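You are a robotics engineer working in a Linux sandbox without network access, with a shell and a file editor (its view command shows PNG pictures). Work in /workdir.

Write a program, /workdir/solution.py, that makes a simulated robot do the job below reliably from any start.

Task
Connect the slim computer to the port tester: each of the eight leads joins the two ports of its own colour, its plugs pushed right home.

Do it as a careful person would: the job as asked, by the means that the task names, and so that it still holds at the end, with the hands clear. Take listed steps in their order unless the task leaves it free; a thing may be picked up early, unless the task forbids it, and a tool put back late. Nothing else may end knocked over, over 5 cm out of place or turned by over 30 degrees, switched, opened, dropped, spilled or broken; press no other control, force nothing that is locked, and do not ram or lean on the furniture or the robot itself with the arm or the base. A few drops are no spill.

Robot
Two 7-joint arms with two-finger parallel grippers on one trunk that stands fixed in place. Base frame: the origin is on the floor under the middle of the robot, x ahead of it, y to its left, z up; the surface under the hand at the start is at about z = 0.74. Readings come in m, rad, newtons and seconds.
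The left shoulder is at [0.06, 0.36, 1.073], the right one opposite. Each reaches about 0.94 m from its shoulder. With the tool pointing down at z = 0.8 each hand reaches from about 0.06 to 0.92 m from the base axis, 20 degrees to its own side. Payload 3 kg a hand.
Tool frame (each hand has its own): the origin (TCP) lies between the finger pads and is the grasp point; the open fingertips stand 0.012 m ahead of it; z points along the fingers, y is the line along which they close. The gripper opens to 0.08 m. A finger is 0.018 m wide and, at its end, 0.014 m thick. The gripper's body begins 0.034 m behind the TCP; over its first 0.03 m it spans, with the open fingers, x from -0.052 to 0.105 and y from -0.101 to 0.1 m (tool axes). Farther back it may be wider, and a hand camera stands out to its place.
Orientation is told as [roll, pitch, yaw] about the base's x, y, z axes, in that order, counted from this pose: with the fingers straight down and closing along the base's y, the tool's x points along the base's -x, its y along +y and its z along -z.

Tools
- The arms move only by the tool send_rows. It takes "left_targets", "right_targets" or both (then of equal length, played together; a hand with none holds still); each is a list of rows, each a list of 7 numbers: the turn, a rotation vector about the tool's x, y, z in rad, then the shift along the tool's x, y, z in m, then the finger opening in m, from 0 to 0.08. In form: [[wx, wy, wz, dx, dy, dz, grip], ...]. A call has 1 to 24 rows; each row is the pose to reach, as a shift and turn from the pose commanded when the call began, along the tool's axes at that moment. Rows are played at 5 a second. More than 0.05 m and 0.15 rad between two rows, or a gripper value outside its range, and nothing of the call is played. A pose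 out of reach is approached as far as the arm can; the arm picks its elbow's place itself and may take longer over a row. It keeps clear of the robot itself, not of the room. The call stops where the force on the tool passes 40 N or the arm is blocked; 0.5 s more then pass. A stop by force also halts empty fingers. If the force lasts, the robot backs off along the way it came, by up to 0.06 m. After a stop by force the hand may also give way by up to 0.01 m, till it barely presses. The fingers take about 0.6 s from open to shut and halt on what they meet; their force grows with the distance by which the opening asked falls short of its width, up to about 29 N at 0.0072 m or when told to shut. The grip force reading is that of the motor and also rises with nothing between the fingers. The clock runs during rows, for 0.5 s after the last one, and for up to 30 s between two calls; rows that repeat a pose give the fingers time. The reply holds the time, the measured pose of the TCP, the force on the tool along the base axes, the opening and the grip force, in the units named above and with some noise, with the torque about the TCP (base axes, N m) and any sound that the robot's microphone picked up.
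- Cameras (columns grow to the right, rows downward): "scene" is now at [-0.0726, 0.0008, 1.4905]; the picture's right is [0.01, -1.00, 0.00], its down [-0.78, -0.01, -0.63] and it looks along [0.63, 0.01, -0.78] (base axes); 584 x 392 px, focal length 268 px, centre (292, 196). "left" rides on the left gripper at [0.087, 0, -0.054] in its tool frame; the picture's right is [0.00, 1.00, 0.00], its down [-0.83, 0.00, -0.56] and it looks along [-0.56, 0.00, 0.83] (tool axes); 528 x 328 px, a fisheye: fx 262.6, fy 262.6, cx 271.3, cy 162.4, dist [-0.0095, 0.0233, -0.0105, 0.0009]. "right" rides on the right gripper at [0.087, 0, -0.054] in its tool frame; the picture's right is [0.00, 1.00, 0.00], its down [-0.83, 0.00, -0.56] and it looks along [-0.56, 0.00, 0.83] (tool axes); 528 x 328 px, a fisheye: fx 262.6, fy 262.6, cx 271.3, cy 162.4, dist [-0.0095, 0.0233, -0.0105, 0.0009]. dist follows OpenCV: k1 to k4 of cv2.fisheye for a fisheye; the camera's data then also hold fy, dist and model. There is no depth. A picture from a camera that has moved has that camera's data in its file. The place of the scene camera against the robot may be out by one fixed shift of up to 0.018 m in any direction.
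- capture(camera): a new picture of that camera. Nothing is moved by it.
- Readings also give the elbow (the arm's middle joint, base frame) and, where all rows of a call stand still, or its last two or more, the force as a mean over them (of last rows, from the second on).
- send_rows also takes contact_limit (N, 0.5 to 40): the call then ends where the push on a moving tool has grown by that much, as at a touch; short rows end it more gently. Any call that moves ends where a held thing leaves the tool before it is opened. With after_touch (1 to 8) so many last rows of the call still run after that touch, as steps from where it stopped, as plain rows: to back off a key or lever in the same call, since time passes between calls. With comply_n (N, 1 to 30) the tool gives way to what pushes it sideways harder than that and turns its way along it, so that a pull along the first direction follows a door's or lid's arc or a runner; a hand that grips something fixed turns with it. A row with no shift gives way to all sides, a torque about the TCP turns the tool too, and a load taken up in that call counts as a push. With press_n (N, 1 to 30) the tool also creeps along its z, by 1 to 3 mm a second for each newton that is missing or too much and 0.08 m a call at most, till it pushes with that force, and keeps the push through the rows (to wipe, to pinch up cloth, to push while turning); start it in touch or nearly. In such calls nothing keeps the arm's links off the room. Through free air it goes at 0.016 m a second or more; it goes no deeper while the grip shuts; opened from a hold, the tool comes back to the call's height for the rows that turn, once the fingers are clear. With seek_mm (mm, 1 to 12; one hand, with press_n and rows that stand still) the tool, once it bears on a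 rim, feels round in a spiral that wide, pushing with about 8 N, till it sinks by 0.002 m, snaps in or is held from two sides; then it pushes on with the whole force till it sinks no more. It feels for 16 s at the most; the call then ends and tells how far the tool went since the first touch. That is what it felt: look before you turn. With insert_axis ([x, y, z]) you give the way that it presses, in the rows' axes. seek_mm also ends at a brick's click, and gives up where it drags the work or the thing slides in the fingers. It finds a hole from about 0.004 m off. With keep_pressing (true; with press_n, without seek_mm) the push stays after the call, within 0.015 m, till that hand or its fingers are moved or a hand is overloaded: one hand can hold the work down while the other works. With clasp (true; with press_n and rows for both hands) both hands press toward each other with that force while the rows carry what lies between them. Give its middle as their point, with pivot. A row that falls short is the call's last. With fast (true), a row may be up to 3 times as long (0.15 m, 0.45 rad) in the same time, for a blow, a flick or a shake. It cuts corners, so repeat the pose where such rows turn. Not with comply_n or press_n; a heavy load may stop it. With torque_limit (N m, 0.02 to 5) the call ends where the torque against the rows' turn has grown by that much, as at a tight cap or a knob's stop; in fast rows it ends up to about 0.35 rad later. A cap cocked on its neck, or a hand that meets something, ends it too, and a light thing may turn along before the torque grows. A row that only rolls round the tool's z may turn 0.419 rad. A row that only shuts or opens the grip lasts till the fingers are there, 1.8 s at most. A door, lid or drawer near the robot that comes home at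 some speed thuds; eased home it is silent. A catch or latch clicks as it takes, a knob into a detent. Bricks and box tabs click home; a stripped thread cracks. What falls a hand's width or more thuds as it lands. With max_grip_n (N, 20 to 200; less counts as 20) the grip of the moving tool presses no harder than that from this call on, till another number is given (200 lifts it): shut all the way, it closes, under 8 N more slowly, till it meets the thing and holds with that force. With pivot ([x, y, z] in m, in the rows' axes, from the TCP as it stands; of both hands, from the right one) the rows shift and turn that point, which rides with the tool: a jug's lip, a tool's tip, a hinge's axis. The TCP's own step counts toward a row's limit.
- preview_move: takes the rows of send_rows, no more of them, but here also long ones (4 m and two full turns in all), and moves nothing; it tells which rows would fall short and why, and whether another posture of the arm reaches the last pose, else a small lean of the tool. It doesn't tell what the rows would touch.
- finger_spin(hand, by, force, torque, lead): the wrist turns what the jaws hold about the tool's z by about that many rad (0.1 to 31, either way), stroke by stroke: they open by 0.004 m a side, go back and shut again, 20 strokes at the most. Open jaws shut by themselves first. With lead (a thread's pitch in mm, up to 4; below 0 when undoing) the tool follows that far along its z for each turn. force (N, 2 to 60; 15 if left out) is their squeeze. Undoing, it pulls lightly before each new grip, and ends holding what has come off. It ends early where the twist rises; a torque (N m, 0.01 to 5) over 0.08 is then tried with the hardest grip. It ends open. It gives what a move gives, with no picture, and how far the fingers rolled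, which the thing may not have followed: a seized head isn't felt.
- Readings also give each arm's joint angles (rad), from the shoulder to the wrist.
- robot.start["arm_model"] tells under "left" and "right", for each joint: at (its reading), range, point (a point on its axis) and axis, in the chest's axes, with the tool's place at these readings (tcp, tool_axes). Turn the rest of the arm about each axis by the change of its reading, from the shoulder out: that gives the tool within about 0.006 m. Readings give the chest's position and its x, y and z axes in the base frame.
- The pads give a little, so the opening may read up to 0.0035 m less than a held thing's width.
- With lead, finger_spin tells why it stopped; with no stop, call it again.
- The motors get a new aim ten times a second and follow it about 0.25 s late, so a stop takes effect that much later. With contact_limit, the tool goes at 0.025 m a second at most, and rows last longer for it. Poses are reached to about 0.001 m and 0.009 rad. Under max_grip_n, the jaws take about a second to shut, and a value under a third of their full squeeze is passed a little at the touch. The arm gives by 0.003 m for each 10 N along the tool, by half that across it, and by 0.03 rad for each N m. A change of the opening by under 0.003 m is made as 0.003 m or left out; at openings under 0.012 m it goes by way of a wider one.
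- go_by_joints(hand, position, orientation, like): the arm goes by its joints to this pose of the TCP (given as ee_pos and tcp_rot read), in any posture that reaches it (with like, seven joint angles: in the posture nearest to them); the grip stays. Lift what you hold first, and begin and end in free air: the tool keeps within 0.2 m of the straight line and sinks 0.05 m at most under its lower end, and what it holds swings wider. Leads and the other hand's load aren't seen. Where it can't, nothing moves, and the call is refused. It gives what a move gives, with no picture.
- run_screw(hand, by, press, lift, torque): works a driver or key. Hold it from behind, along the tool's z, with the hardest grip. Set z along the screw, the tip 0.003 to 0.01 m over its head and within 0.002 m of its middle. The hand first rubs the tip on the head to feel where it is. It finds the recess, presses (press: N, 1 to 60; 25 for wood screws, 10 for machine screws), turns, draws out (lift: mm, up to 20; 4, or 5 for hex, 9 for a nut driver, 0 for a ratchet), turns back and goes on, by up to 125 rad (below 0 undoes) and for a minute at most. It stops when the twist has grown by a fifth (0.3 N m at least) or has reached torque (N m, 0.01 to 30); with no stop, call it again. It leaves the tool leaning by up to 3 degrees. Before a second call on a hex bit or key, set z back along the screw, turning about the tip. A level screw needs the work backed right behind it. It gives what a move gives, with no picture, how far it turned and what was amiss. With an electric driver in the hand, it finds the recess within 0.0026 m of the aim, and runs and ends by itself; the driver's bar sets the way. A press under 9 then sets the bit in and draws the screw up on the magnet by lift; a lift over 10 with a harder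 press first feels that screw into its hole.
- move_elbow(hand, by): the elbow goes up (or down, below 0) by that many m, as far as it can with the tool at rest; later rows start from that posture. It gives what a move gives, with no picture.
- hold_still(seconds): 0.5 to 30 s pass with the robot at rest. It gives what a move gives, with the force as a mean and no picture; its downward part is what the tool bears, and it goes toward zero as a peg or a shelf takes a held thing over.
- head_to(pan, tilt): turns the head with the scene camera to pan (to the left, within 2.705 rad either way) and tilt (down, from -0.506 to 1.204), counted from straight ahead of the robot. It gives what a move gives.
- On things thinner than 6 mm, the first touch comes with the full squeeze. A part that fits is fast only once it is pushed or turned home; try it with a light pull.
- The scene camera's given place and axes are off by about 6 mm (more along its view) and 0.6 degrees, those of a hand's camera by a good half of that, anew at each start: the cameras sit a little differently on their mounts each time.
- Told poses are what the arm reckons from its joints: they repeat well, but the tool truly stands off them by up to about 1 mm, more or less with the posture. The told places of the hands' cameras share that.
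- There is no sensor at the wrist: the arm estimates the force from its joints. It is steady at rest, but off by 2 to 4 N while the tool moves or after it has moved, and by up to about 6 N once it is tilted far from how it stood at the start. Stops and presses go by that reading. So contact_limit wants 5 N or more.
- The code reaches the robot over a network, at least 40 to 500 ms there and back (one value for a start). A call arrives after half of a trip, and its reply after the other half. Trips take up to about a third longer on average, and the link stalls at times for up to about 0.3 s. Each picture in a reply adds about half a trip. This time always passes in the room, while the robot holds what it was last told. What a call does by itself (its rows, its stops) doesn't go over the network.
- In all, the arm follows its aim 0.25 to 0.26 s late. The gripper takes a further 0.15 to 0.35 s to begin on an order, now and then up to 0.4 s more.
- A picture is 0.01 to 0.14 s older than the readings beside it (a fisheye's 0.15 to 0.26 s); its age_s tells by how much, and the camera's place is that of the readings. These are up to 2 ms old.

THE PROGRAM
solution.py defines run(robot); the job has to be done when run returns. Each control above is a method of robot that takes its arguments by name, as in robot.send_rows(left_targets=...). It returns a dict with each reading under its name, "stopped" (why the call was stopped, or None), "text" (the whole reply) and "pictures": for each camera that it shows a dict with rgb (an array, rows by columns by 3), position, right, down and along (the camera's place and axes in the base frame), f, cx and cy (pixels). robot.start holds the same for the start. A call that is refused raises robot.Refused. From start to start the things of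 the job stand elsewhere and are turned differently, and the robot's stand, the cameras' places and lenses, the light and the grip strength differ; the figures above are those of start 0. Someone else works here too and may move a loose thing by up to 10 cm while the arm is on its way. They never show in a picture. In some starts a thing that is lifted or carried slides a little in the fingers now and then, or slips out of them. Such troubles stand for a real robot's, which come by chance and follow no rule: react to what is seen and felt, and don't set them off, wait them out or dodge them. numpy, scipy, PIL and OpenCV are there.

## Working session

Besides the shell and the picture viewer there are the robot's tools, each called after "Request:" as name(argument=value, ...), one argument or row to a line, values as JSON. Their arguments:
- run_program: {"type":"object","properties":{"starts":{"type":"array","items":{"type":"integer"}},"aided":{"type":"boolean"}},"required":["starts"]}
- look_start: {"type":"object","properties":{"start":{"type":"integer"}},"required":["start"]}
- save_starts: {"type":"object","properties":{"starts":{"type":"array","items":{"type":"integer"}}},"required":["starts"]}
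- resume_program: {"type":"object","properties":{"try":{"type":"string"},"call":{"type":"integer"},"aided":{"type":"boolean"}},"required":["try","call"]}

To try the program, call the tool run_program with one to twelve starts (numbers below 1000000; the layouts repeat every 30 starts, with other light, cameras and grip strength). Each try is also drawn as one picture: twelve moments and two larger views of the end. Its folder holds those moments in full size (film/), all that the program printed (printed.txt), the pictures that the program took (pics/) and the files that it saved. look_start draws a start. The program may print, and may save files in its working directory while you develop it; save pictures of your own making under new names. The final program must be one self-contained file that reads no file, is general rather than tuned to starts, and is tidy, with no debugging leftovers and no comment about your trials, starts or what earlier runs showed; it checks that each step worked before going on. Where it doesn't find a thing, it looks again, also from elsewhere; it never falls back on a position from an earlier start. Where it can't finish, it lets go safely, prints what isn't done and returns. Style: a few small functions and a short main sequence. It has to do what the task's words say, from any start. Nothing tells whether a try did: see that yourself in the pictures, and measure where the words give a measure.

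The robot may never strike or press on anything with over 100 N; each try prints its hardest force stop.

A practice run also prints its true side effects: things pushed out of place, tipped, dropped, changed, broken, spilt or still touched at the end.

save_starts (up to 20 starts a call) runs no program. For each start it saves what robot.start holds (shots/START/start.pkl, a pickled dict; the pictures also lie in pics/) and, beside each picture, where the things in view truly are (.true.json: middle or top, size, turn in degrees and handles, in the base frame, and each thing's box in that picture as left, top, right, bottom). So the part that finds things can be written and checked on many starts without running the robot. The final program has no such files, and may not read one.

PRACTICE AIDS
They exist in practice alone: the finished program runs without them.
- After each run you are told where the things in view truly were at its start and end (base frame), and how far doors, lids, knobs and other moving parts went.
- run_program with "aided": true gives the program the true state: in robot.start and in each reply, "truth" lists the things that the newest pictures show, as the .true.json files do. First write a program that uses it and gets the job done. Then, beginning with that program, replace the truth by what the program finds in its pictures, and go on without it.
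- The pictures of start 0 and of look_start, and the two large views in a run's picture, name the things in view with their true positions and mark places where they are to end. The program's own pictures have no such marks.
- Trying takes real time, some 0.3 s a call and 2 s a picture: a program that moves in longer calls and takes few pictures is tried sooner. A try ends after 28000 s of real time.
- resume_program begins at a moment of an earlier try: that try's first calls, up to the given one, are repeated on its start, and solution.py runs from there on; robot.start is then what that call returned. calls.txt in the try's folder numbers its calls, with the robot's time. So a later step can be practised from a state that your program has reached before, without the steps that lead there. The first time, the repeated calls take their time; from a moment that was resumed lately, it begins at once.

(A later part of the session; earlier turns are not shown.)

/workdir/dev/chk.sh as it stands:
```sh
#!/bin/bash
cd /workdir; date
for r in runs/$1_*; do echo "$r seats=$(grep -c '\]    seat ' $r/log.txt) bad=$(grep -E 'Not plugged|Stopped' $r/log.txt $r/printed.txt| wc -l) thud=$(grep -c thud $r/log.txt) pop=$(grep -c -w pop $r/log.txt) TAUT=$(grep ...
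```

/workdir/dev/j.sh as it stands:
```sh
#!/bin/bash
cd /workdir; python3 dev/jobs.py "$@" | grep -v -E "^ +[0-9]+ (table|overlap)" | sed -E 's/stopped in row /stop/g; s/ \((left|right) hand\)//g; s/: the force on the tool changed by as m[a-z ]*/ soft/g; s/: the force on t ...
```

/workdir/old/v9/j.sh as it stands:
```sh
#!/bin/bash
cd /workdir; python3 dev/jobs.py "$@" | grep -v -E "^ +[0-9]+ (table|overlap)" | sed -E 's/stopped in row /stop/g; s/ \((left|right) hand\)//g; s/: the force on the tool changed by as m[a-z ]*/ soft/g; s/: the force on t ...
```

Request:
run_program(
  starts=[297,320,305,324,319,304,307,316,322,326],
)

```text
start 297: the program ran to its end; ended at 1689 s after 787 calls; force stops 0; side effects: none; picture: runs/052_start297/film.png
truly, at the start (base frame, m): black test lead middle [0.287, 0.019, 0.732]; black test plug middle [0.339, 0.3, 0.746], turned -27.0 degrees; black test plug middle [0.335, -0.272, 0.746], turned -161.0 degrees; red test lead middle [0.417, 0.088, 0.743]; red test plug middle [0.415, 0.39, 0.745], turned 2.0 degrees; red test plug middle [0.383, -0.21, 0.748], turned 163.0 degrees; blue test lead middle [0.54, -0.076, 0.742]; blue test plug middle [0.569, 0.221, 0.744], turned -18.0 degrees; blue test plug middle [0.544, -0.378, 0.744], turned -178.0 degrees; white test lead middle [0.337, 0.136, 0.742]; white test plug middle [0.322, 0.437, 0.744], turned 3.0 degrees; white test plug middle [0.351, -0.165, 0.744], turned 177.0 degrees; yellow test lead middle [0.444, -0.04, 0.742]; yellow test plug middle [0.461, 0.263, 0.746], turned -3.0 degrees; yellow test plug middle [0.426, -0.343, 0.746], turned 177.0 degrees; green test lead middle [0.5, 0.127, 0.744]
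truly, at the end (base frame, m): black test lead middle [0.447, 0.095, 0.759]; black test plug middle [0.595, -0.044, 0.782], turned -97.0 degrees; red test lead middle [0.454, 0.062, 0.755]; red test plug middle [0.57, 0.249, 0.782], turned -90.0 degrees; red test plug middle [0.588, -0.103, 0.782], turned -98.0 degrees; blue test lead middle [0.496, 0.034, 0.758]; blue test plug middle [0.57, 0.218, 0.782], turned -89.0 degrees; blue test plug middle [0.599, -0.015, 0.782], turned -95.0 degrees; white test lead middle [0.448, 0.037, 0.76]; white test plug middle [0.571, 0.189, 0.782], turned -89.0 degrees; white test plug middle [0.58, -0.163, 0.782], turned -98.0 degrees; yellow test lead middle [0.462, 0.011, 0.758]; yellow test plug middle [0.574, 0.159, 0.782], turned -90.0 degrees; yellow test plug middle [0.595, -0.075, 0.782], turned -95.0 degrees; green test lead middle [0.471, -0.013, 0.757]; green test plug middle [0.574, 0.129, 0.782], turned -90.0 degrees

start 320: the program ran to its end; ended at 1991 s after 795 calls; force stops 0; side effects: none; picture: runs/052_start320/film.png
truly, at the start (base frame, m): black test lead middle [0.32, -0.001, 0.742]; black test plug middle [0.329, 0.303, 0.746], turned -2.0 degrees; black test plug middle [0.312, -0.304, 0.746], turned 178.0 degrees; red test lead middle [0.43, 0.032, 0.742]; red test plug middle [0.438, 0.334, 0.745], turned -1.0 degrees; red test plug middle [0.422, -0.271, 0.745], turned 179.0 degrees; blue test lead middle [0.536, 0.022, 0.742]; blue test plug middle [0.518, 0.324, 0.744], turned 4.0 degrees; blue test plug middle [0.556, -0.28, 0.744], turned -179.0 degrees; white test lead middle [0.369, 0.111, 0.742]; white test plug middle [0.365, 0.413, 0.744], turned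 1.0 degrees; white test plug middle [0.372, -0.192, 0.744], turned -179.0 degrees; yellow test lead middle [0.471, -0.061, 0.742]; yellow test plug middle [0.45, 0.242, 0.746], turned 4.0 degrees; yellow test plug middle [0.491, -0.364, 0.746], turned -176.0 degrees; green test lead middle [0.568, 0.132, 0.742]
truly, at the end (base frame, m): black test lead middle [0.462, 0.081, 0.757]; black test plug middle [0.586, 0.265, 0.782], turned -89.0 degrees; black test plug middle [0.607, -0.053, 0.782], turned -92.0 degrees; red test lead middle [0.465, 0.057, 0.755]; red test plug middle [0.587, 0.235, 0.782], turned -89.0 degrees; red test plug middle [0.605, -0.112, 0.782], turned -93.0 degrees; blue test lead middle [0.507, 0.04, 0.759]; blue test plug middle [0.587, 0.205, 0.782], turned -90.0 degrees; blue test plug middle [0.609, -0.023, 0.782], turned -90.0 degrees; white test lead middle [0.464, 0.004, 0.765]; white test plug middle [0.588, 0.175, 0.782], turned -89.0 degrees; white test plug middle [0.603, -0.173, 0.782], turned -92.0 degrees; yellow test lead middle [0.494, -0.004, 0.754]; yellow test plug middle [0.591, 0.145, 0.782], turned -90.0 degrees; yellow test plug middle [0.609, -0.083, 0.782], turned -92.0 degrees; green test lead middle [0.506, -0.009, 0.762]

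start 305: the program ran to its end; ended at 2042 s after 955 calls; force stops 1, the hardest at 40 N; side effects: none; picture: runs/052_start305/film.png
truly, at the start (base frame, m): black test lead middle [0.316, -0.015, 0.742]; black test plug middle [0.312, 0.289, 0.746], turned 1.0 degrees; black test plug middle [0.319, -0.319, 0.746], turned -179.0 degrees; red test lead middle [0.397, 0.177, 0.743]; red test plug middle [0.375, 0.479, 0.745], turned 4.0 degrees; red test plug middle [0.454, -0.115, 0.746], turned -155.0 degrees; blue test lead middle [0.544, 0.159, 0.744]; blue test plug middle [0.561, 0.46, 0.744], turned -4.0 degrees; blue test plug middle [0.516, -0.141, 0.744], turned 170.0 degrees; white test lead middle [0.349, 0.127, 0.742]; white test plug middle [0.328, 0.428, 0.744], turned 4.0 degrees; white test plug middle [0.37, -0.175, 0.744], turned -176.0 degrees; yellow test lead middle [0.549, -0.018, 0.742]; yellow test plug middle [0.558, 0.283, 0.746], turned 4.0 degrees; yellow test plug middle [0.526, -0.32, 0.746], turned 176.0 degrees; green test lead middle [0.585, 0.066, 0.742]
truly, at the end (base frame, m): black test lead middle [0.484, 0.126, 0.76]; black test plug middle [0.609, 0.325, 0.782], turned -90.0 degrees; black test plug middle [0.608, 0.002, 0.782], turned -90.0 degrees; red test lead middle [0.481, 0.106, 0.757]; red test plug middle [0.61, 0.295, 0.782], turned -90.0 degrees; red test plug middle [0.607, -0.058, 0.782], turned -91.0 degrees; blue test lead middle [0.489, 0.107, 0.76]; blue test plug middle [0.61, 0.266, 0.782], turned -90.0 degrees; blue test plug middle [0.609, 0.032, 0.782], turned -91.0 degrees; white test lead middle [0.475, 0.058, 0.758]; white test plug middle [0.61, 0.236, 0.782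], turned -90.0 degrees; white test plug middle [0.606, -0.118, 0.782], turned -91.0 degrees; yellow test lead middle [0.487, 0.051, 0.756]; yellow test plug middle [0.613, 0.206, 0.782], turned -90.0 degrees; yellow test plug middle [0.611, -0.028, 0.782], turned -90.0 degrees; green test lead middle [0.488, 0.029, 0.763]

start 324: the program ran to its end; ended at 1696 s after 807 calls; force stops 0; side effects: none; picture: runs/052_start324/film.png
truly, at the start (base frame, m): black test lead middle [0.386, 0.038, 0.742]; black test plug middle [0.392, 0.341, 0.746], turned -1.0 degrees; black test plug middle [0.381, -0.266, 0.746], turned 179.0 degrees; red test lead middle [0.435, 0.171, 0.742]; red test plug middle [0.404, 0.469, 0.745], turned 8.0 degrees; red test plug middle [0.475, -0.127, 0.745], turned -172.0 degrees; blue test lead middle [0.6, 0.033, 0.743]; blue test plug middle [0.564, 0.324, 0.744], turned -5.0 degrees; blue test plug middle [0.607, -0.262, 0.744], turned -176.0 degrees; white test lead middle [0.454, 0.17, 0.743]; white test plug middle [0.49, 0.464, 0.744], turned -6.0 degrees; white test plug middle [0.421, -0.123, 0.744], turned -175.0 degrees; yellow test lead middle [0.506, -0.012, 0.742]; yellow test plug middle [0.494, 0.291, 0.746], turned 2.0 degrees; yellow test plug middle [0.516, -0.316, 0.746], turned -178.0 degrees; green test lead middle [0.579, 0.139, 0.742]
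truly, at the end (base frame, m): black test lead middle [0.499, 0.155, 0.759]; black test plug middle [0.624, 0.335, 0.782], turned -93.0 degrees; black test plug middle [0.645, 0.002, 0.782], turned -90.0 degrees; red test lead middle [0.51, 0.107, 0.758]; red test plug middle [0.623, 0.305, 0.782], turned -93.0 degrees; red test plug middle [0.645, -0.058, 0.782], turned -91.0 degrees; blue test lead middle [0.568, 0.079, 0.756]; blue test plug middle [0.622, 0.275, 0.782], turned -93.0 degrees; blue test plug middle [0.646, 0.031, 0.782], turned -88.0 degrees; white test lead middle [0.506, 0.076, 0.758]; white test plug middle [0.62, 0.245, 0.782], turned -93.0 degrees; white test plug middle [0.645, -0.118, 0.782], turned -91.0 degrees; yellow test lead middle [0.514, 0.066, 0.755]; yellow test plug middle [0.622, 0.215, 0.782], turned -93.0 degrees; yellow test plug middle [0.648, -0.029, 0.782], turned -89.0 degrees; green test lead middle [0.534, 0.027, 0.76]

start 319: the program ran to its end; ended at 3481 s after 1366 calls; force stops 0; side effects: none; picture: runs/052_start319/film.png
truly, at the start (base frame, m): black test lead middle [0.483, 0.013, 0.742]; black test plug middle [0.489, 0.317, 0.746], turned -1.0 degrees; black test plug middle [0.476, -0.291, 0.746], turned 179.0 degrees; red test lead middle [0.622, -0.02, 0.742]; red test plug middle [0.614, 0.281, 0.745], turned 10.0 degrees; red test plug middle [0.628, -0.322, 0.745], turned -178.0 degrees; blue test lead middle [0.66, -0.051, 0.742]; blue test plug middle [0.655, 0.252, 0.744], turned 1.0 degrees; blue test plug middle [0.665, -0.353, 0.744], turned -179.0 degrees; white test lead middle [0.562, 0.089, 0.742]; white test plug middle [0.613, 0.383, 0.744], turned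 -21.0 degrees; white test plug middle [0.517, -0.207, 0.744], turned 173.0 degrees; yellow test lead middle [0.599, -0.082, 0.742]; yellow test plug middle [0.607, 0.221, 0.746], turned -2.0 degrees; yellow test plug middle [0.588, -0.386, 0.746], turned 177.0 degrees; green test lead middle [0.72, -0.054, 0.742]
truly, at the end (base frame, m): black test lead middle [0.589, 0.056, 0.755]; black test plug middle [0.715, 0.232, 0.782], turned -85.0 degrees; black test plug middle [0.734, -0.095, 0.782], turned -90.0 degrees; red test lead middle [0.629, -0.007, 0.755]; red test plug middle [0.718, 0.202, 0.782], turned -85.0 degrees; red test plug middle [0.734, -0.155, 0.782], turned -88.0 degrees; blue test lead middle [0.653, -0.014, 0.758]; blue test plug middle [0.721, 0.172, 0.782], turned -85.0 degrees; blue test plug middle [0.734, -0.065, 0.782], turned -89.0 degrees; white test lead middle [0.599, -0.027, 0.758]; white test plug middle [0.723, 0.142, 0.782], turned -85.0 degrees; white test plug middle [0.735, -0.214, 0.782], turned -91.0 degrees; yellow test lead middle [0.598, -0.011, 0.755]; yellow test plug middle [0.728, 0.113, 0.782], turned -86.0 degrees; yellow test plug middle [0.738, -0.125, 0.782], turned -89.0 degrees; green test lead middle [0.611, -0.096, 0.777]

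start 304: the program ran to its end; ended at 2034 s after 870 calls; force stops 0; side effects: none; picture: runs/052_start304/film.png
truly, at the start (base frame, m): black test lead middle [0.348, 0.062, 0.743]; black test plug middle [0.386, 0.362, 0.746], turned -5.0 degrees; black test plug middle [0.325, -0.24, 0.746], turned 174.0 degrees; red test lead middle [0.419, 0.159, 0.742]; red test plug middle [0.403, 0.461, 0.745], turned 3.0 degrees; red test plug middle [0.435, -0.143, 0.745], turned -177.0 degrees; blue test lead middle [0.533, 0.063, 0.743]; blue test plug middle [0.523, 0.363, 0.744], turned 0.0 degrees; blue test plug middle [0.532, -0.238, 0.744], turned -179.0 degrees; white test lead middle [0.365, 0.166, 0.742]; white test plug middle [0.361, 0.468, 0.744], turned 1.0 degrees; white test plug middle [0.367, -0.136, 0.744], turned -179.0 degrees; yellow test lead middle [0.463, 0.03, 0.742]; yellow test plug middle [0.463, 0.333, 0.746], turned 0.0 degrees; yellow test plug middle [0.463, -0.274, 0.746], turned -180.0 degrees; green test lead middle [0.547, 0.177, 0.742]
truly, at the end (base frame, m): black test lead middle [0.478, 0.138, 0.761]; black test plug middle [0.606, 0.005, 0.782], turned 90.0 degrees; red test lead middle [0.485, 0.112, 0.752]; red test plug middle [0.609, 0.295, 0.782], turned -89.0 degrees; red test plug middle [0.607, -0.054, 0.781], turned -92.0 degrees; blue test lead middle [0.492, 0.095, 0.754]; blue test plug middle [0.609, 0.265, 0.782], turned -90.0 degrees; blue test plug middle [0.607, 0.036, 0.782], turned -92.0 degrees; white test lead middle [0.476, 0.069, 0.756]; white test plug middle [0.61, 0.235, 0.782], turned -90.0 degrees; white test plug middle [0.607, -0.115, 0.782], turned -90.0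 degrees; yellow test lead middle [0.494, 0.052, 0.755]; yellow test plug middle [0.613, 0.205, 0.782], turned -90.0 degrees; yellow test plug middle [0.61, -0.026, 0.782], turned -88.0 degrees; green test lead middle [0.513, 0.035, 0.757]; green test plug middle [0.612, 0.175, 0.782], turned -90.0 degrees

start 307: the program ran to its end; ended at 1650 s after 775 calls; force stops 0; side effects: none; picture: runs/052_start307/film.png
truly, at the start (base frame, m): black test lead middle [0.382, -0.02, 0.742]; black test plug middle [0.376, 0.283, 0.746], turned 1.0 degrees; black test plug middle [0.387, -0.324, 0.746], turned -179.0 degrees; red test lead middle [0.464, 0.116, 0.742]; red test plug middle [0.44, 0.417, 0.745], turned 5.0 degrees; red test plug middle [0.489, -0.186, 0.745], turned -175.0 degrees; blue test lead middle [0.578, -0.048, 0.742]; blue test plug middle [0.568, 0.255, 0.744], turned 2.0 degrees; blue test plug middle [0.588, -0.35, 0.744], turned -178.0 degrees; white test lead middle [0.424, 0.036, 0.742]; white test plug middle [0.423, 0.339, 0.744], turned 0.0 degrees; white test plug middle [0.424, -0.266, 0.744], turned -180.0 degrees; yellow test lead middle [0.524, 0.012, 0.743]; yellow test plug middle [0.56, 0.311, 0.746], turned -17.0 degrees; yellow test plug middle [0.523, -0.291, 0.746], turned -179.0 degrees; green test lead middle [0.617, -0.014, 0.742]
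truly, at the end (base frame, m): black test lead middle [0.527, 0.078, 0.756]; black test plug middle [0.656, 0.268, 0.782], turned -91.0 degrees; black test plug middle [0.657, -0.058, 0.782], turned -91.0 degrees; red test lead middle [0.548, 0.052, 0.755]; red test plug middle [0.657, 0.238, 0.782], turned -91.0 degrees; red test plug middle [0.656, -0.118, 0.781], turned -91.0 degrees; blue test lead middle [0.572, 0.02, 0.759]; blue test plug middle [0.656, 0.208, 0.782], turned -91.0 degrees; blue test plug middle [0.658, -0.028, 0.782], turned -91.0 degrees; white test lead middle [0.524, 0.005, 0.759]; white test plug middle [0.655, 0.178, 0.782], turned -91.0 degrees; white test plug middle [0.656, -0.178, 0.782], turned -91.0 degrees; yellow test lead middle [0.538, 0.035, 0.756]; yellow test plug middle [0.658, 0.148, 0.782], turned -92.0 degrees; yellow test plug middle [0.66, -0.089, 0.782], turned -89.0 degrees; green test lead middle [0.57, -0.016, 0.753]

start 316: the program ran to its end; ended at 2143 s after 934 calls; force stops 0; side effects: none; picture: runs/052_start316/film.png
truly, at the start (base frame, m): black test lead middle [0.53, 0.08, 0.742]; black test plug middle [0.544, 0.383, 0.746], turned -3.0 degrees; black test plug middle [0.516, -0.224, 0.746], turned 177.0 degrees; red test lead middle [0.624, 0.075, 0.742]; red test plug middle [0.626, 0.377, 0.745], turned 0.0 degrees; red test plug middle [0.622, -0.228, 0.745], turned 180.0 degrees; blue test lead middle [0.737, 0.033, 0.742]; blue test plug middle [0.724, 0.335, 0.744], turned 3.0 degrees; blue test plug middle [0.752, -0.27, 0.744], turned -177.0 degrees; white test lead middle [0.58, 0.087, 0.742]; white test plug middle [0.585, 0.389, 0.744], turned -2.0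 degrees; white test plug middle [0.575, -0.216, 0.744], turned 179.0 degrees; yellow test lead middle [0.67, 0.002, 0.742]; yellow test plug middle [0.66, 0.306, 0.746], turned 2.0 degrees; yellow test plug middle [0.679, -0.301, 0.746], turned -178.0 degrees; green test lead middle [0.796, 0.114, 0.742]
truly, at the end (base frame, m): black test lead middle [0.664, 0.091, 0.759]; black test plug middle [0.807, 0.274, 0.782], turned -89.0 degrees; black test plug middle [0.79, -0.057, 0.782], turned -88.0 degrees; red test lead middle [0.673, 0.06, 0.755]; red test plug middle [0.808, 0.244, 0.782], turned -89.0 degrees; red test plug middle [0.793, -0.117, 0.782], turned -88.0 degrees; blue test lead middle [0.669, 0.088, 0.758]; blue test plug middle [0.808, 0.214, 0.782], turned -89.0 degrees; blue test plug middle [0.79, -0.026, 0.782], turned -90.0 degrees; white test lead middle [0.671, 0.016, 0.76]; white test plug middle [0.808, 0.184, 0.782], turned -89.0 degrees; white test plug middle [0.795, -0.176, 0.781], turned -89.0 degrees; yellow test lead middle [0.687, 0.012, 0.755]; yellow test plug middle [0.812, 0.155, 0.782], turned -90.0 degrees; yellow test plug middle [0.795, -0.087, 0.782], turned -87.0 degrees; green test lead middle [0.703, -0.033, 0.757]

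start 322: the program ran to its end; ended at 1742 s after 838 calls; force stops 0; side effects: none; picture: runs/052_start322/film.png
truly, at the start (base frame, m): black test lead middle [0.435, -0.053, 0.742]; black test plug middle [0.445, 0.25, 0.746], turned -2.0 degrees; black test plug middle [0.425, -0.357, 0.746], turned 178.0 degrees; red test lead middle [0.517, 0.053, 0.743]; red test plug middle [0.521, 0.354, 0.745], turned 1.0 degrees; red test plug middle [0.446, -0.23, 0.755], turned 144.0 degrees; blue test lead middle [0.619, 0.021, 0.742]; blue test plug middle [0.617, 0.324, 0.744], turned 0.0 degrees; blue test plug middle [0.621, -0.281, 0.744], turned -180.0 degrees; white test lead middle [0.471, 0.082, 0.742]; white test plug middle [0.487, 0.384, 0.744], turned -3.0 degrees; white test plug middle [0.455, -0.22, 0.744], turned 177.0 degrees; yellow test lead middle [0.57, 0.035, 0.742]; yellow test plug middle [0.56, 0.338, 0.746], turned 2.0 degrees; yellow test plug middle [0.58, -0.268, 0.746], turned -178.0 degrees; green test lead middle [0.715, 0.129, 0.743]
truly, at the end (base frame, m): black test lead middle [0.581, 0.093, 0.757]; black test plug middle [0.703, 0.29, 0.782], turned -88.0 degrees; black test plug middle [0.709, -0.055, 0.782], turned -90.0 degrees; red test lead middle [0.582, 0.059, 0.756]; red test plug middle [0.705, 0.26, 0.782], turned -88.0 degrees; red test plug middle [0.709, -0.114, 0.782], turned -92.0 degrees; blue test lead middle [0.606, 0.039, 0.756]; blue test plug middle [0.706, 0.23, 0.782], turned -88.0 degrees; blue test plug middle [0.709, -0.025, 0.782], turned -87.0 degrees; white test lead middle [0.579, 0.018, 0.763]; white test plug middle [0.706, 0.2, 0.782], turned -88.0 degrees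; white test plug middle [0.71, -0.175, 0.782], turned -90.0 degrees; yellow test lead middle [0.576, 0.018, 0.756]; yellow test plug middle [0.71, 0.17, 0.782], turned -88.0 degrees; yellow test plug middle [0.712, -0.085, 0.782], turned -88.0 degrees; green test lead middle [0.617, -0.02, 0.758]

start 326: the program ran to its end; ended at 1900 s after 791 calls; force stops 0; side effects: none; picture: runs/052_start326/film.png
truly, at the start (base frame, m): black test lead middle [0.485, -0.035, 0.743]; black test plug middle [0.495, 0.266, 0.746], turned -2.0 degrees; black test plug middle [0.496, -0.337, 0.746], turned -179.0 degrees; red test lead middle [0.554, 0.04, 0.742]; red test plug middle [0.534, 0.342, 0.745], turned 5.0 degrees; red test plug middle [0.542, -0.26, 0.745], turned 169.0 degrees; blue test lead middle [0.661, -0.068, 0.742]; blue test plug middle [0.677, 0.234, 0.744], turned -3.0 degrees; blue test plug middle [0.646, -0.37, 0.744], turned 177.0 degrees; white test lead middle [0.498, 0.039, 0.742]; white test plug middle [0.475, 0.338, 0.744], turned 2.0 degrees; white test plug middle [0.512, -0.262, 0.744], turned -179.0 degrees; yellow test lead middle [0.604, -0.06, 0.744]; yellow test plug middle [0.572, 0.239, 0.748], turned 16.0 degrees; yellow test plug middle [0.608, -0.363, 0.746], turned -180.0 degrees; green test lead middle [0.695, 0.034, 0.742]
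truly, at the end (base frame, m): black test lead middle [0.612, 0.029, 0.758]; black test plug middle [0.743, 0.215, 0.782], turned -92.0 degrees; black test plug middle [0.746, -0.112, 0.782], turned -94.0 degrees; red test lead middle [0.62, 0.008, 0.757]; red test plug middle [0.743, 0.186, 0.782], turned -93.0 degrees; red test plug middle [0.742, -0.171, 0.782], turned -95.0 degrees; blue test lead middle [0.667, -0.031, 0.756]; blue test plug middle [0.741, 0.155, 0.782], turned -91.0 degrees; blue test plug middle [0.749, -0.082, 0.782], turned -93.0 degrees; white test lead middle [0.608, -0.043, 0.758]; white test plug middle [0.741, 0.126, 0.782], turned -92.0 degrees; white test plug middle [0.738, -0.231, 0.782], turned -94.0 degrees; yellow test lead middle [0.636, -0.045, 0.755]; yellow test plug middle [0.743, 0.095, 0.782], turned -93.0 degrees; yellow test plug middle [0.747, -0.142, 0.782], turned -93.0 degrees; green test lead middle [0.621, -0.081, 0.756]
```

```bash
cd /workdir; dev/chk.sh 052
```

```text
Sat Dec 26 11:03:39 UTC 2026
runs/052_start297 seats=16 bad=0 thud=0 pop=0 TAUT=1 CAUGHT=0 PRESS=0 jobs=22 maxgap=0.8
runs/052_start304 seats=16 bad=0 thud=0 pop=0 TAUT=0 CAUGHT=0 PRESS=0 jobs=26 maxgap=0.8
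runs/052_start305 seats=16 bad=0 thud=0 pop=0 TAUT=1 CAUGHT=0 PRESS=0 jobs=29 maxgap=0.6
runs/052_start307 seats=16 bad=0 thud=0 pop=0 TAUT=0 CAUGHT=0 PRESS=0 jobs=22 maxgap=0.8
runs/052_start316 seats=16 bad=0 thud=0 pop=0 TAUT=0 CAUGHT=0 PRESS=0 jobs=26 maxgap=0.4
runs/052_start319 seats=17 bad=2 thud=2 pop=1 TAUT=3 CAUGHT=0 PRESS=0 jobs=43 maxgap=0.8
runs/052_start320 seats=16 bad=0 thud=0 pop=0 TAUT=0 CAUGHT=0 PRESS=0 jobs=22 maxgap=0.8
runs/052_start322 seats=16 bad=0 thud=0 pop=0 TAUT=0 CAUGHT=0 PRESS=0 jobs=21 maxgap=0.6
runs/052_start324 seats=16 bad=0 thud=0 pop=0 TAUT=0 CAUGHT=0 PRESS=0 jobs=23 maxgap=1.0
runs/052_start326 seats=16 bad=0 thud=0 pop=0 TAUT=0 CAUGHT=0 PRESS=0 jobs=21 maxgap=0.6
```

```bash
cd /workdir; W=260 dev/j.sh 052_start319 | grep -v covered; cat runs/052_start319/printed.txt | tail -5
```

```text
== 052_start319
   20 left 4.7 blaredbluwhiyelgrepinora [0.738 0.1284 0.7815 -0.0003 0.0011 0.0816] 0.26 [1. 1. 1. 0.7 1. 1. 1. 1.]
   39 right 5.0 blublayelredpinwhioragre [0.7429 -0.1653 0.7817 0.0004 -0.0039 -0.0376] 0.18 [1. 1. 1. 1. 1. 0.6 1. 1.]
50 p22 Rgre move 1.4: fit0.81 move(1.4 b21 p0.34) w8.6 put
72 p28 Rora rake 3.01: fit0.8 rake(3.05 b16 p-0.33) len0.102
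93 p36 Lgre comb 3.24: len0.115
111 p42 Lgre move 2.32: fit0.86 move(2.32 b28) w9.0 put
133 p48 Rblu move 1.35: fit0.9 move(1.35 b6) w15.2 put
154 p54 Lora move 1.6: fit0.83 move(1.59 b14 p0.50) w9.0 put
175 p60 Rora insert 1.85: fit0.76 up[6.7, 4.6] insert(1.0 b21) dn1.5 w9.0
184 p62 Lora insert 0.0: fit0.82 insert(0.0 b21) w8.6 e0.9/-0.056 x-12.7 x4.7 e-0.6/-0.033 OK0.0 regrip 0.0 <right far> regrip 0.0 <right far> <stop16 soft> TAUT <stop6 soft> put BOXr252[5.6, -4.6, -0.2, 42.4]
283 p74 Rora insert 0.8: fit0.83 insert(0.8 b21) w9.0 e-2.3/-0.05 ~ OK0.8
325 p81 Lpin insert 1.0: fit0.69 insert(1.0 b21) dn2.7
   338 SLIDE 0.05
 w11.7
342 p86 Rpin insert 0.12: fit0.79 insert(0.12 b28) w9.0 e-0.7/-0.071 OK1.3 regrip 0.0027 <left far> regrip 0.0023 <left far> <stop4 soft> put
411 p95 Lpin move 2.41: <left far> NOWAY
425 p101 Lpin tug 2.9: tug 0.0
440 p107 Lpin comb 5.6: dn3.6 len0.127 <pop> [seat right pink None None [94, 41, 94]]
472 p120 Lpin move 2.15: fit0.75 up[0.9, 6.3] move(2.15 b6) w9.0 put
495 p126 Lpin move 2.83: fit0.78 up[0.2, 5.8] move(2.8 b20) w8.6 put
517 p132 Lpin comb 2.92: len0.032
535 p138 Lpin tug 3.46: tug 0.0027 <thud>
554 p144 Rwhi insert 1.0: fit0.86 insert(1.0 b23) dn1.3 w14.8
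564 p146 Lwhi insert 0.0: fit0.86 insert(0.0 b23) w15.2 e2.1/0.001 OK0.7 e0.3/-0.006 ~ OK-0.5 off [0.8 0.8 -4.3]
618 p154 Lblu insert 3.21: fit0.88 insert(3.21 b39) <stop5 soft> dn10.5 <stop7 soft> dn6.4 <stop6 soft> dn8.5
655 p167 Rred insert 0.03: fit0.91 insert(0.0 b23) w19.1
665 p169 Lred insert 0.0: fit0.91 insert(0.0 b23) w19.1 e-1.2/-0.002 OK0.8 e-0.4/-0.003 OK0.2 off [1.3 0.7 -4.1]
719 p177 Ryel insert 0.41: fit0.87 insert(0.21 b37) r6.2 w6.2
730 p179 Lyel insert 0.21: fit0.87 roll1.6 move(3.15 b37) r5.9 w5.9 put <stop4 soft> put
761 p185 Ryel insert 1.01: fit0.89 insert(1.01 b37) r6.2 w6.2
772 p187 Lyel insert 0.61: fit0.85 roll1.6 insert(1.27 b25) w14.4 e-1.1/-0.006 OK1.0 regrip 0.0125 regrip2 0.0125 r6.2 w6.2 <left far> e-1.2/-0.003 OK0.3
852 p197 Lblu move 1.2: fit0.9 move(1.2 b23) w15.2 put
874 p203 Lblu insert 1.01: fit0.91 up[-0.1, 6.3] insert(1.01 b38) r5.9 w5.9
886 p205 Rblu insert 0.0: fit0.89 insert(0.0 b23) w15.2 e0.5/0.008 OK0.1 e-0.6/-0.002 OK0.7
941 p213 Lbla insert 0.21: fit0.87 insert(0.21 b41) r5.9 w5.9
952 p215 Rbla insert 0.0: fit0.86 insert(0.0 b25) w10.5 e-0.4/0.184 OK0.7 e-0.9/-0.06 OK1.3
1014 p227 Lgre insert 0.0: fit0.82 insert(0.0 b21) w9.0
1024 p229 Rgre insert 0.0: fit0.81 insert(0.0 b21) w9.0 e-1.0/0.003 ~ OK0.4 e-1.3/-0.088 OK1.8
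1089 p241 Rpin move 1.99: fit0.75 move(4.2 b21) <stop7 soft> dn4.9
   1103 SLIDE 0.05
 w11.3 <stop11 soft> TAUT put
1127 p255 Rpin move 5.0: fit0.16 up[1.9, 3.4] NOWAY noway:Lpin
1147 p265 Rpin move 5.86: fit0.13 up[1.8, 3.0]
 move(8.8 b21) <stop6 soft> dn6.6 <stop7 soft> dn7.7 dn3.6
1183 p278 Rpin move 8.8: NOWAY noway:Lpin
1203 p288 Rpin move 9.35: NOWAY noway:Rpin
1223 p298 Lpin move 6.6: fit0.64 up[1.4, 4.6] move(6.6 b21) dn2.2 w2.3
1250 p309 Rpin move 8.2: fit0.62 up[-0.4, 2.6] move(8.2 b21) dn2.2 w9.0 <stop7 soft> TAUT <stop13 soft> put
1280 p320 Rpin tug 3.22: <stop12 soft> tug 0.0027
1305 p326 Rpin move 6.0: fit0.44 up[3.4, 4.1] move(6.0 b21) w5.1 <stop4 soft> put <thud> noway:Lpin noway:Rpin
   1366 Not plugged right home on the left: pink
   1366 Not plugged right home on the right: pink
```

View /workdir/runs/052_start319/film.png

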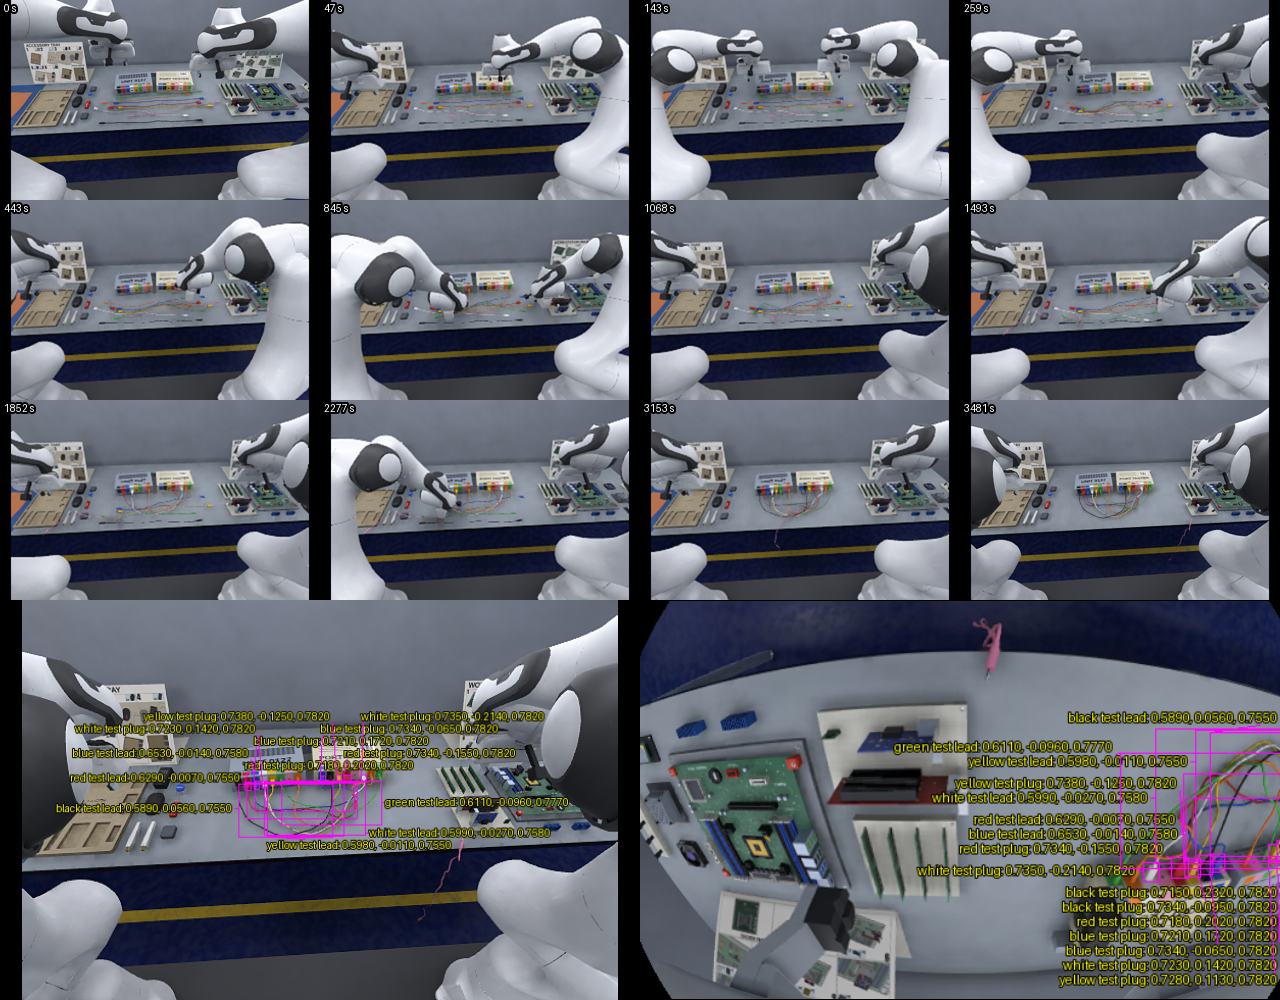

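```bash
cd /workdir; wc -l solution.py dev/p*.py; cat dev/final.sh; cat dev/mk.sh; cat dev/chk.sh
```

```text
  1688 solution.py
   189 dev/p1_core.py
   116 dev/p2_box.py
   238 dev/p3_plug.py
   237 dev/p4_hand.py
   113 dev/p5_look.py
   175 dev/p6_ways.py
   345 dev/p7_handle.py
   201 dev/p8_main.py
    13 dev/plans.py
  3315 total
#!/bin/bash
cd /workdir
dev/mk.sh e7
grep -v '# dbg$' tmp/lib.py > solution.py
python3 -m py_compile solution.py; python3 -m pyflakes solution.py 2>/dev/null; grep -n -E "note\(|dbg|SCENES|checkpoint|dump_plan" solution.py; wc -l solution.py
#!/bin/bash
cd /workdir
out=""
for f in dev/p[0-9]_*.py; do [ -n "$out" ] && out+=$'\n\n\n'; out+="$(cat $f)"; done
echo "$out" > tmp/lib.py
cp tmp/lib.py solution.py
[ -n "$1" ] && cat dev/$1.py >> solution.py
cat dev/dbg.py >> solution.py
python3 -m py_compile solution.py
#!/bin/bash
cd /workdir; date
for r in runs/$1_*; do echo "$r seats=$(grep -c '\]    seat ' $r/log.txt) bad=$(grep -E 'Not plugged|Stopped' $r/log.txt $r/printed.txt| wc -l) thud=$(grep -c thud $r/log.txt) pop=$(grep -c -w pop $r/log.txt) TAUT=$(grep -c TAUT $r/log.txt) CAUGHT=$(grep -c CAUGHT $r/log.txt) PRESS=$(grep -c PRESS $r/log.txt) jobs=$(grep -c JOB $r/log.txt) maxgap=$(grep ' seat ' $r/log.txt | tail -16 | awk '{print $7}' | sort -g | tail -1)"; done
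```

```bash
cd /workdir; cat dev/p8_main.py
```

```text
# ---------------------------------------------------------------- the job

End = namedtuple("End", "hand plug way")
MOST_STEPS = 60


def loose_plugs(hands, plan, plugs, colour):
    """Each hand's loose plug of a lead, going by the likeliest ones seen."""
    free = [hand for hand in hands if colour not in hand.home]
    likely = sorted((plug for plug in plugs if free and plug.colour == colour),
                    key=lambda plug: -plug.score - 0.7 * min(cable_of(plan, plug)[1].max(), 0.45))
    seen = sorted(likely[:len(free)], key=lambda plug: -plug.frame[1, 3])
    if len(seen) < len(free) and seen and local(hands[0].middle(), seen[0].frame[:3, 3])[1] < 0:
        free.reverse()
    found = dict(zip(free, seen))
    for hand, plug in found.items():
        hand.lies[colour] = plug.frame
    for hand in free:
        if hand not in found or found[hand].score < CLEAR:
            found[hand] = cable_end(hand, plan, colour, found.get(hand))
            hand.lies[colour] = found[hand].frame
    return found


def cable_end(hand, plan, colour, doubtful):
    """A doubtful plug, unless the cable runs on well past it; else a plug where the cable goes out of sight."""
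    points, along = trace(plan, colour, hand.other.lead_end(colour))
    if doubtful:
        near = np.linalg.norm(points - doubtful.frame[:3, 3], axis=1) < 0.05
        if not near.any() or along.max() - along[near].max() < 0.05:
            return doubtful
    return Plug(colour, pose(*points[along.argmax()], yaw=heading(hand.box) + hand.out * np.pi / 2) @ pose(0.04), 0)


def loose_ends(hands, plan, plugs):
    """The loose plugs, each with its best way, if any; one where loops will hang also with a way to move it."""
    for colour in COLOURS:
        found = loose_plugs(hands, plan, plugs, colour)
        cramped = len(found) == 2 and apart(*(plug.frame for plug in found.values())) < 0.42
        for hand, plug in found.items():
            ways = [*grasps(hand, plan, plug), *rakes(hand, plan, plug)] if plug.score else []
            ways += tugs(hand, plan, plug)
            way = cheapest(hand, plug, ways, cramped)
            note("  end", colour, hand.side, round(plug.score, 2), np.round([*local(hand.middle(), plug.frame[:3, 3])[:2], heading(plug.frame)], 3), *((way.deed, round(way.cost, 2)) if way else ["NO WAY"]))  # dbg
            yield End(hand, plug, way)
            moves = hand.tries[colour, "move"] + hand.tries[colour, "tug"]
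            if way and way.deed == "insert" and exposure(hand, plug.frame) > 0.5 and moves < 2:
                yield End(hand, plug, cheapest(hand, plug, ways, True))


def job_cost(job):
    """First a lead that is pinned or half in, then plugs near the boxes, then easy leads that won't cover plugs."""
    hand, plug, way = job[0]
    ahead, aside, _ = local(hand.middle(), [end.plug.frame[:3, 3] for end in job]).T
    cost = max(end.way.cost + 4 * max(1.1 - end.plug.score, 0) for end in job) - 4 * abs(aside).mean() - 3 * ahead.max()
    cost -= 8 * (plug.colour in hand.other.home) + 20 * hand.pins(plug.colour) + 4 * (plug.colour == hand.pinned)
    cost -= 4 * beside_box(hand, plug) + 1.2 * (ahead.max() > -0.145)
    cost -= 4 * max(exposure(hand, end.plug.frame) for end in job)
    if way.deed != "insert":
        return cost - 6 * (ahead.max() > -0.125)
    others = [frame for owner in (hand, hand.other) for colour, frame in owner.lies.items()
              if colour not in {plug.colour, *owner.home}]
    return cost + sum((1 + 3 * exposure(hand, frame)) * hangs_over(hand, plug.colour, frame) for frame in others)


def jobs_in_sight(hands, plan, plugs):
    """What can be taken next: all the loose ends of one lead, or one end that has to be freed first."""
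    ends = list(loose_ends(hands, plan, plugs))
    stranded = [end for end in ends if not end.way and may_peel(end.hand, end.plug.colour)]
    if stranded and not any(hand.pinned for hand in hands):
        stranded[0].hand.pinned = stranded[0].plug.colour
        note("STRANDED", stranded[0].hand.side, stranded[0].plug.colour)  # dbg
        return jobs_in_sight(hands, plan, plugs)
    ends = [end for end in ends if end.way]
    jobs = [[end] for end in ends if end.way.deed != "insert"]
    for colour in COLOURS:
        ready = [end for end in ends if end.plug.colour == colour and end.way.deed == "insert"]
        if ready and len(ready) == sum(colour not in hand.home for hand in hands):
            jobs.append(sorted(ready, key=lambda end: -end.way.cost))
    return jobs


def take_up(end, plan):
    """Look closely at a plug and lift it, or draw it into the open; tell whether it is held to be inserted."""
    hand, plug, way = end
    note("JOB", hand.side, plug.colour, way.deed, round(way.cost, 2))  # dbg
    if way.deed not in ("tug", "comb"):
        plug, near = examine(hand, plug)
        doubts = hand.tries[end.plug.colour, "look"]
        unsure = plug is None or plug.score < 0.65 - 0.04 * doubts
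        hand.tries[end.plug.colour, "look"] += unsure
        if plug is None or unsure and not doubts:
            way = None
        else:
            ways = [*grasps(hand, near, plug), *rakes(hand, plan, plug)]
            way = cheapest(hand, plug, ways, way.deed != "insert" or unsure)
        note("WAY", way and (way.deed, round(way.cost, 2), way.width, np.round(between(level(plug.frame), way.frame)[[0, 2, 4]], 4)))  # dbg
    hand.lead = end.plug.colour
    done = [way.deed] if way else ["insert", "move", "rake"]
    hand.tries.update({(hand.lead, end.way.deed): 0.5, **{(hand.lead, deed): 1 for deed in done}})
    hand.tried.append((way or end.way).frame)
    if way and way.deed in ("rake", "comb"):
        rake(hand, way)
    elif way and way.deed == "tug":
        tug(hand, way, free_spot(hand, plan, plug.colour))
    elif way and seize(hand, plug, way):
        return haul({hand: [raised(hand.aim, 0.03)]}) and holds(hand) and way.deed == "insert"
    return False


def lay_aside(hand, plan):
    """Put down what the hand holds, even if the plug has slid out to its cable, and park."""
    if holds(hand, ON_CABLE):
        peel(hand)
    if holds(hand, ON_CABLE):
        put_down(hand, free_spot(hand, plan, hand.held.colour))
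    hand.held = None
    hand.set_grip(np.clip(hand.width + 0.006, 0.012, OPEN))
    leave(hand)


def do_job(job, plan):
    """Take the ends and plug them in; one that will not go in is gripped anew with the help of the other hand."""
    hands = [end.hand for end in job]
    park(hands[0].other)
    taken = all(take_up(end, plan) for end in job) and gather(hands)
    if taken:
        hands = [hand for hand in hands if not (holds_ready(hand) and plug_in(hand))]
    for hand in hands:
        helped = taken and not hand.other.held
        if not (helped and any(holds(hand) and regrip(hand) and plug_in(hand) for _ in range(2))):
            lay_aside(hand, plan)


def inspect(hand):
    """Look at each plug that was put in and push back those that have crept out; tell whether all were right home."""
    park(hand.other)
    seats = {colour: look_at_port(hand, colour) for colour in hand.order if colour in hand.home}
    hand.proud = {colour for colour, seat in seats.items() if seat and seat[0] > 0.0015}
    faults = [colour for colour, seat in seats.items()
              if seat is None or colour in hand.proud and hand.tries[colour, "press"] < 3]
    for colour in faults:
        hand.tries[colour, "press"] += 1
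        if seats[colour] is None or not press_home(hand, colour, *seats[colour]):
            hand.home.remove(colour)
    hand.heard.clear()
    return not faults


def advance(hands):
    """Look, and do one step of the job; tell whether there may be more to do."""
    plan, plugs = survey(hands)
    if any(ease_back(hand, plan, plugs) for hand in hands):
        return True
    job = min(jobs_in_sight(hands, plan, plugs), key=job_cost, default=None)
    if job is None or any("pop" in hand.heard for hand in hands):
        intact = all([inspect(hand) for hand in hands])
        return job is not None or not intact
    do_job(job, plan)
    checkpoint(hands)  # dbg
    return True


def find_box(hand):
    if not any(study_box(hand, look) for look in box_looks(hand)):
        raise Stuck(f"No box with eight coloured ports is seen on the {hand.side}.")
    park(hand)


def give_up(hand):
    """Lay down whatever the hand holds, and draw it back gently."""
    if holds(hand):
        put_down(hand, hand.middle() @ pose(-0.2, hand.out * 0.25, yaw=hand.out * np.pi / 2))
    hand.set_grip(max(hand.width, 0.03))
    hand.go(hand.above(0.15), parking_spot(hand), contact_limit=TAUT)


def report(hand):
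    missing = [colour for colour in COLOURS if colour not in hand.home - hand.proud]
    if missing:
        print(f"Not plugged right home on the {hand.side}:", ", ".join(missing))


def run(robot):
    hands = left, right = Hand(robot, "left"), Hand(robot, "right")
    left.other, right.other = right, left
    try:
        park(*hands)
        for hand in hands:
            find_box(hand)
        find_edge(hands)
        for _ in range(MOST_STEPS):
            if not advance(hands):
                break
        park(*hands)
    except (Stuck, robot.Refused) as trouble:
        print("Stopped:", trouble)
        for hand in hands:
            give_up(hand)
    for hand in hands:
        report(hand)
```

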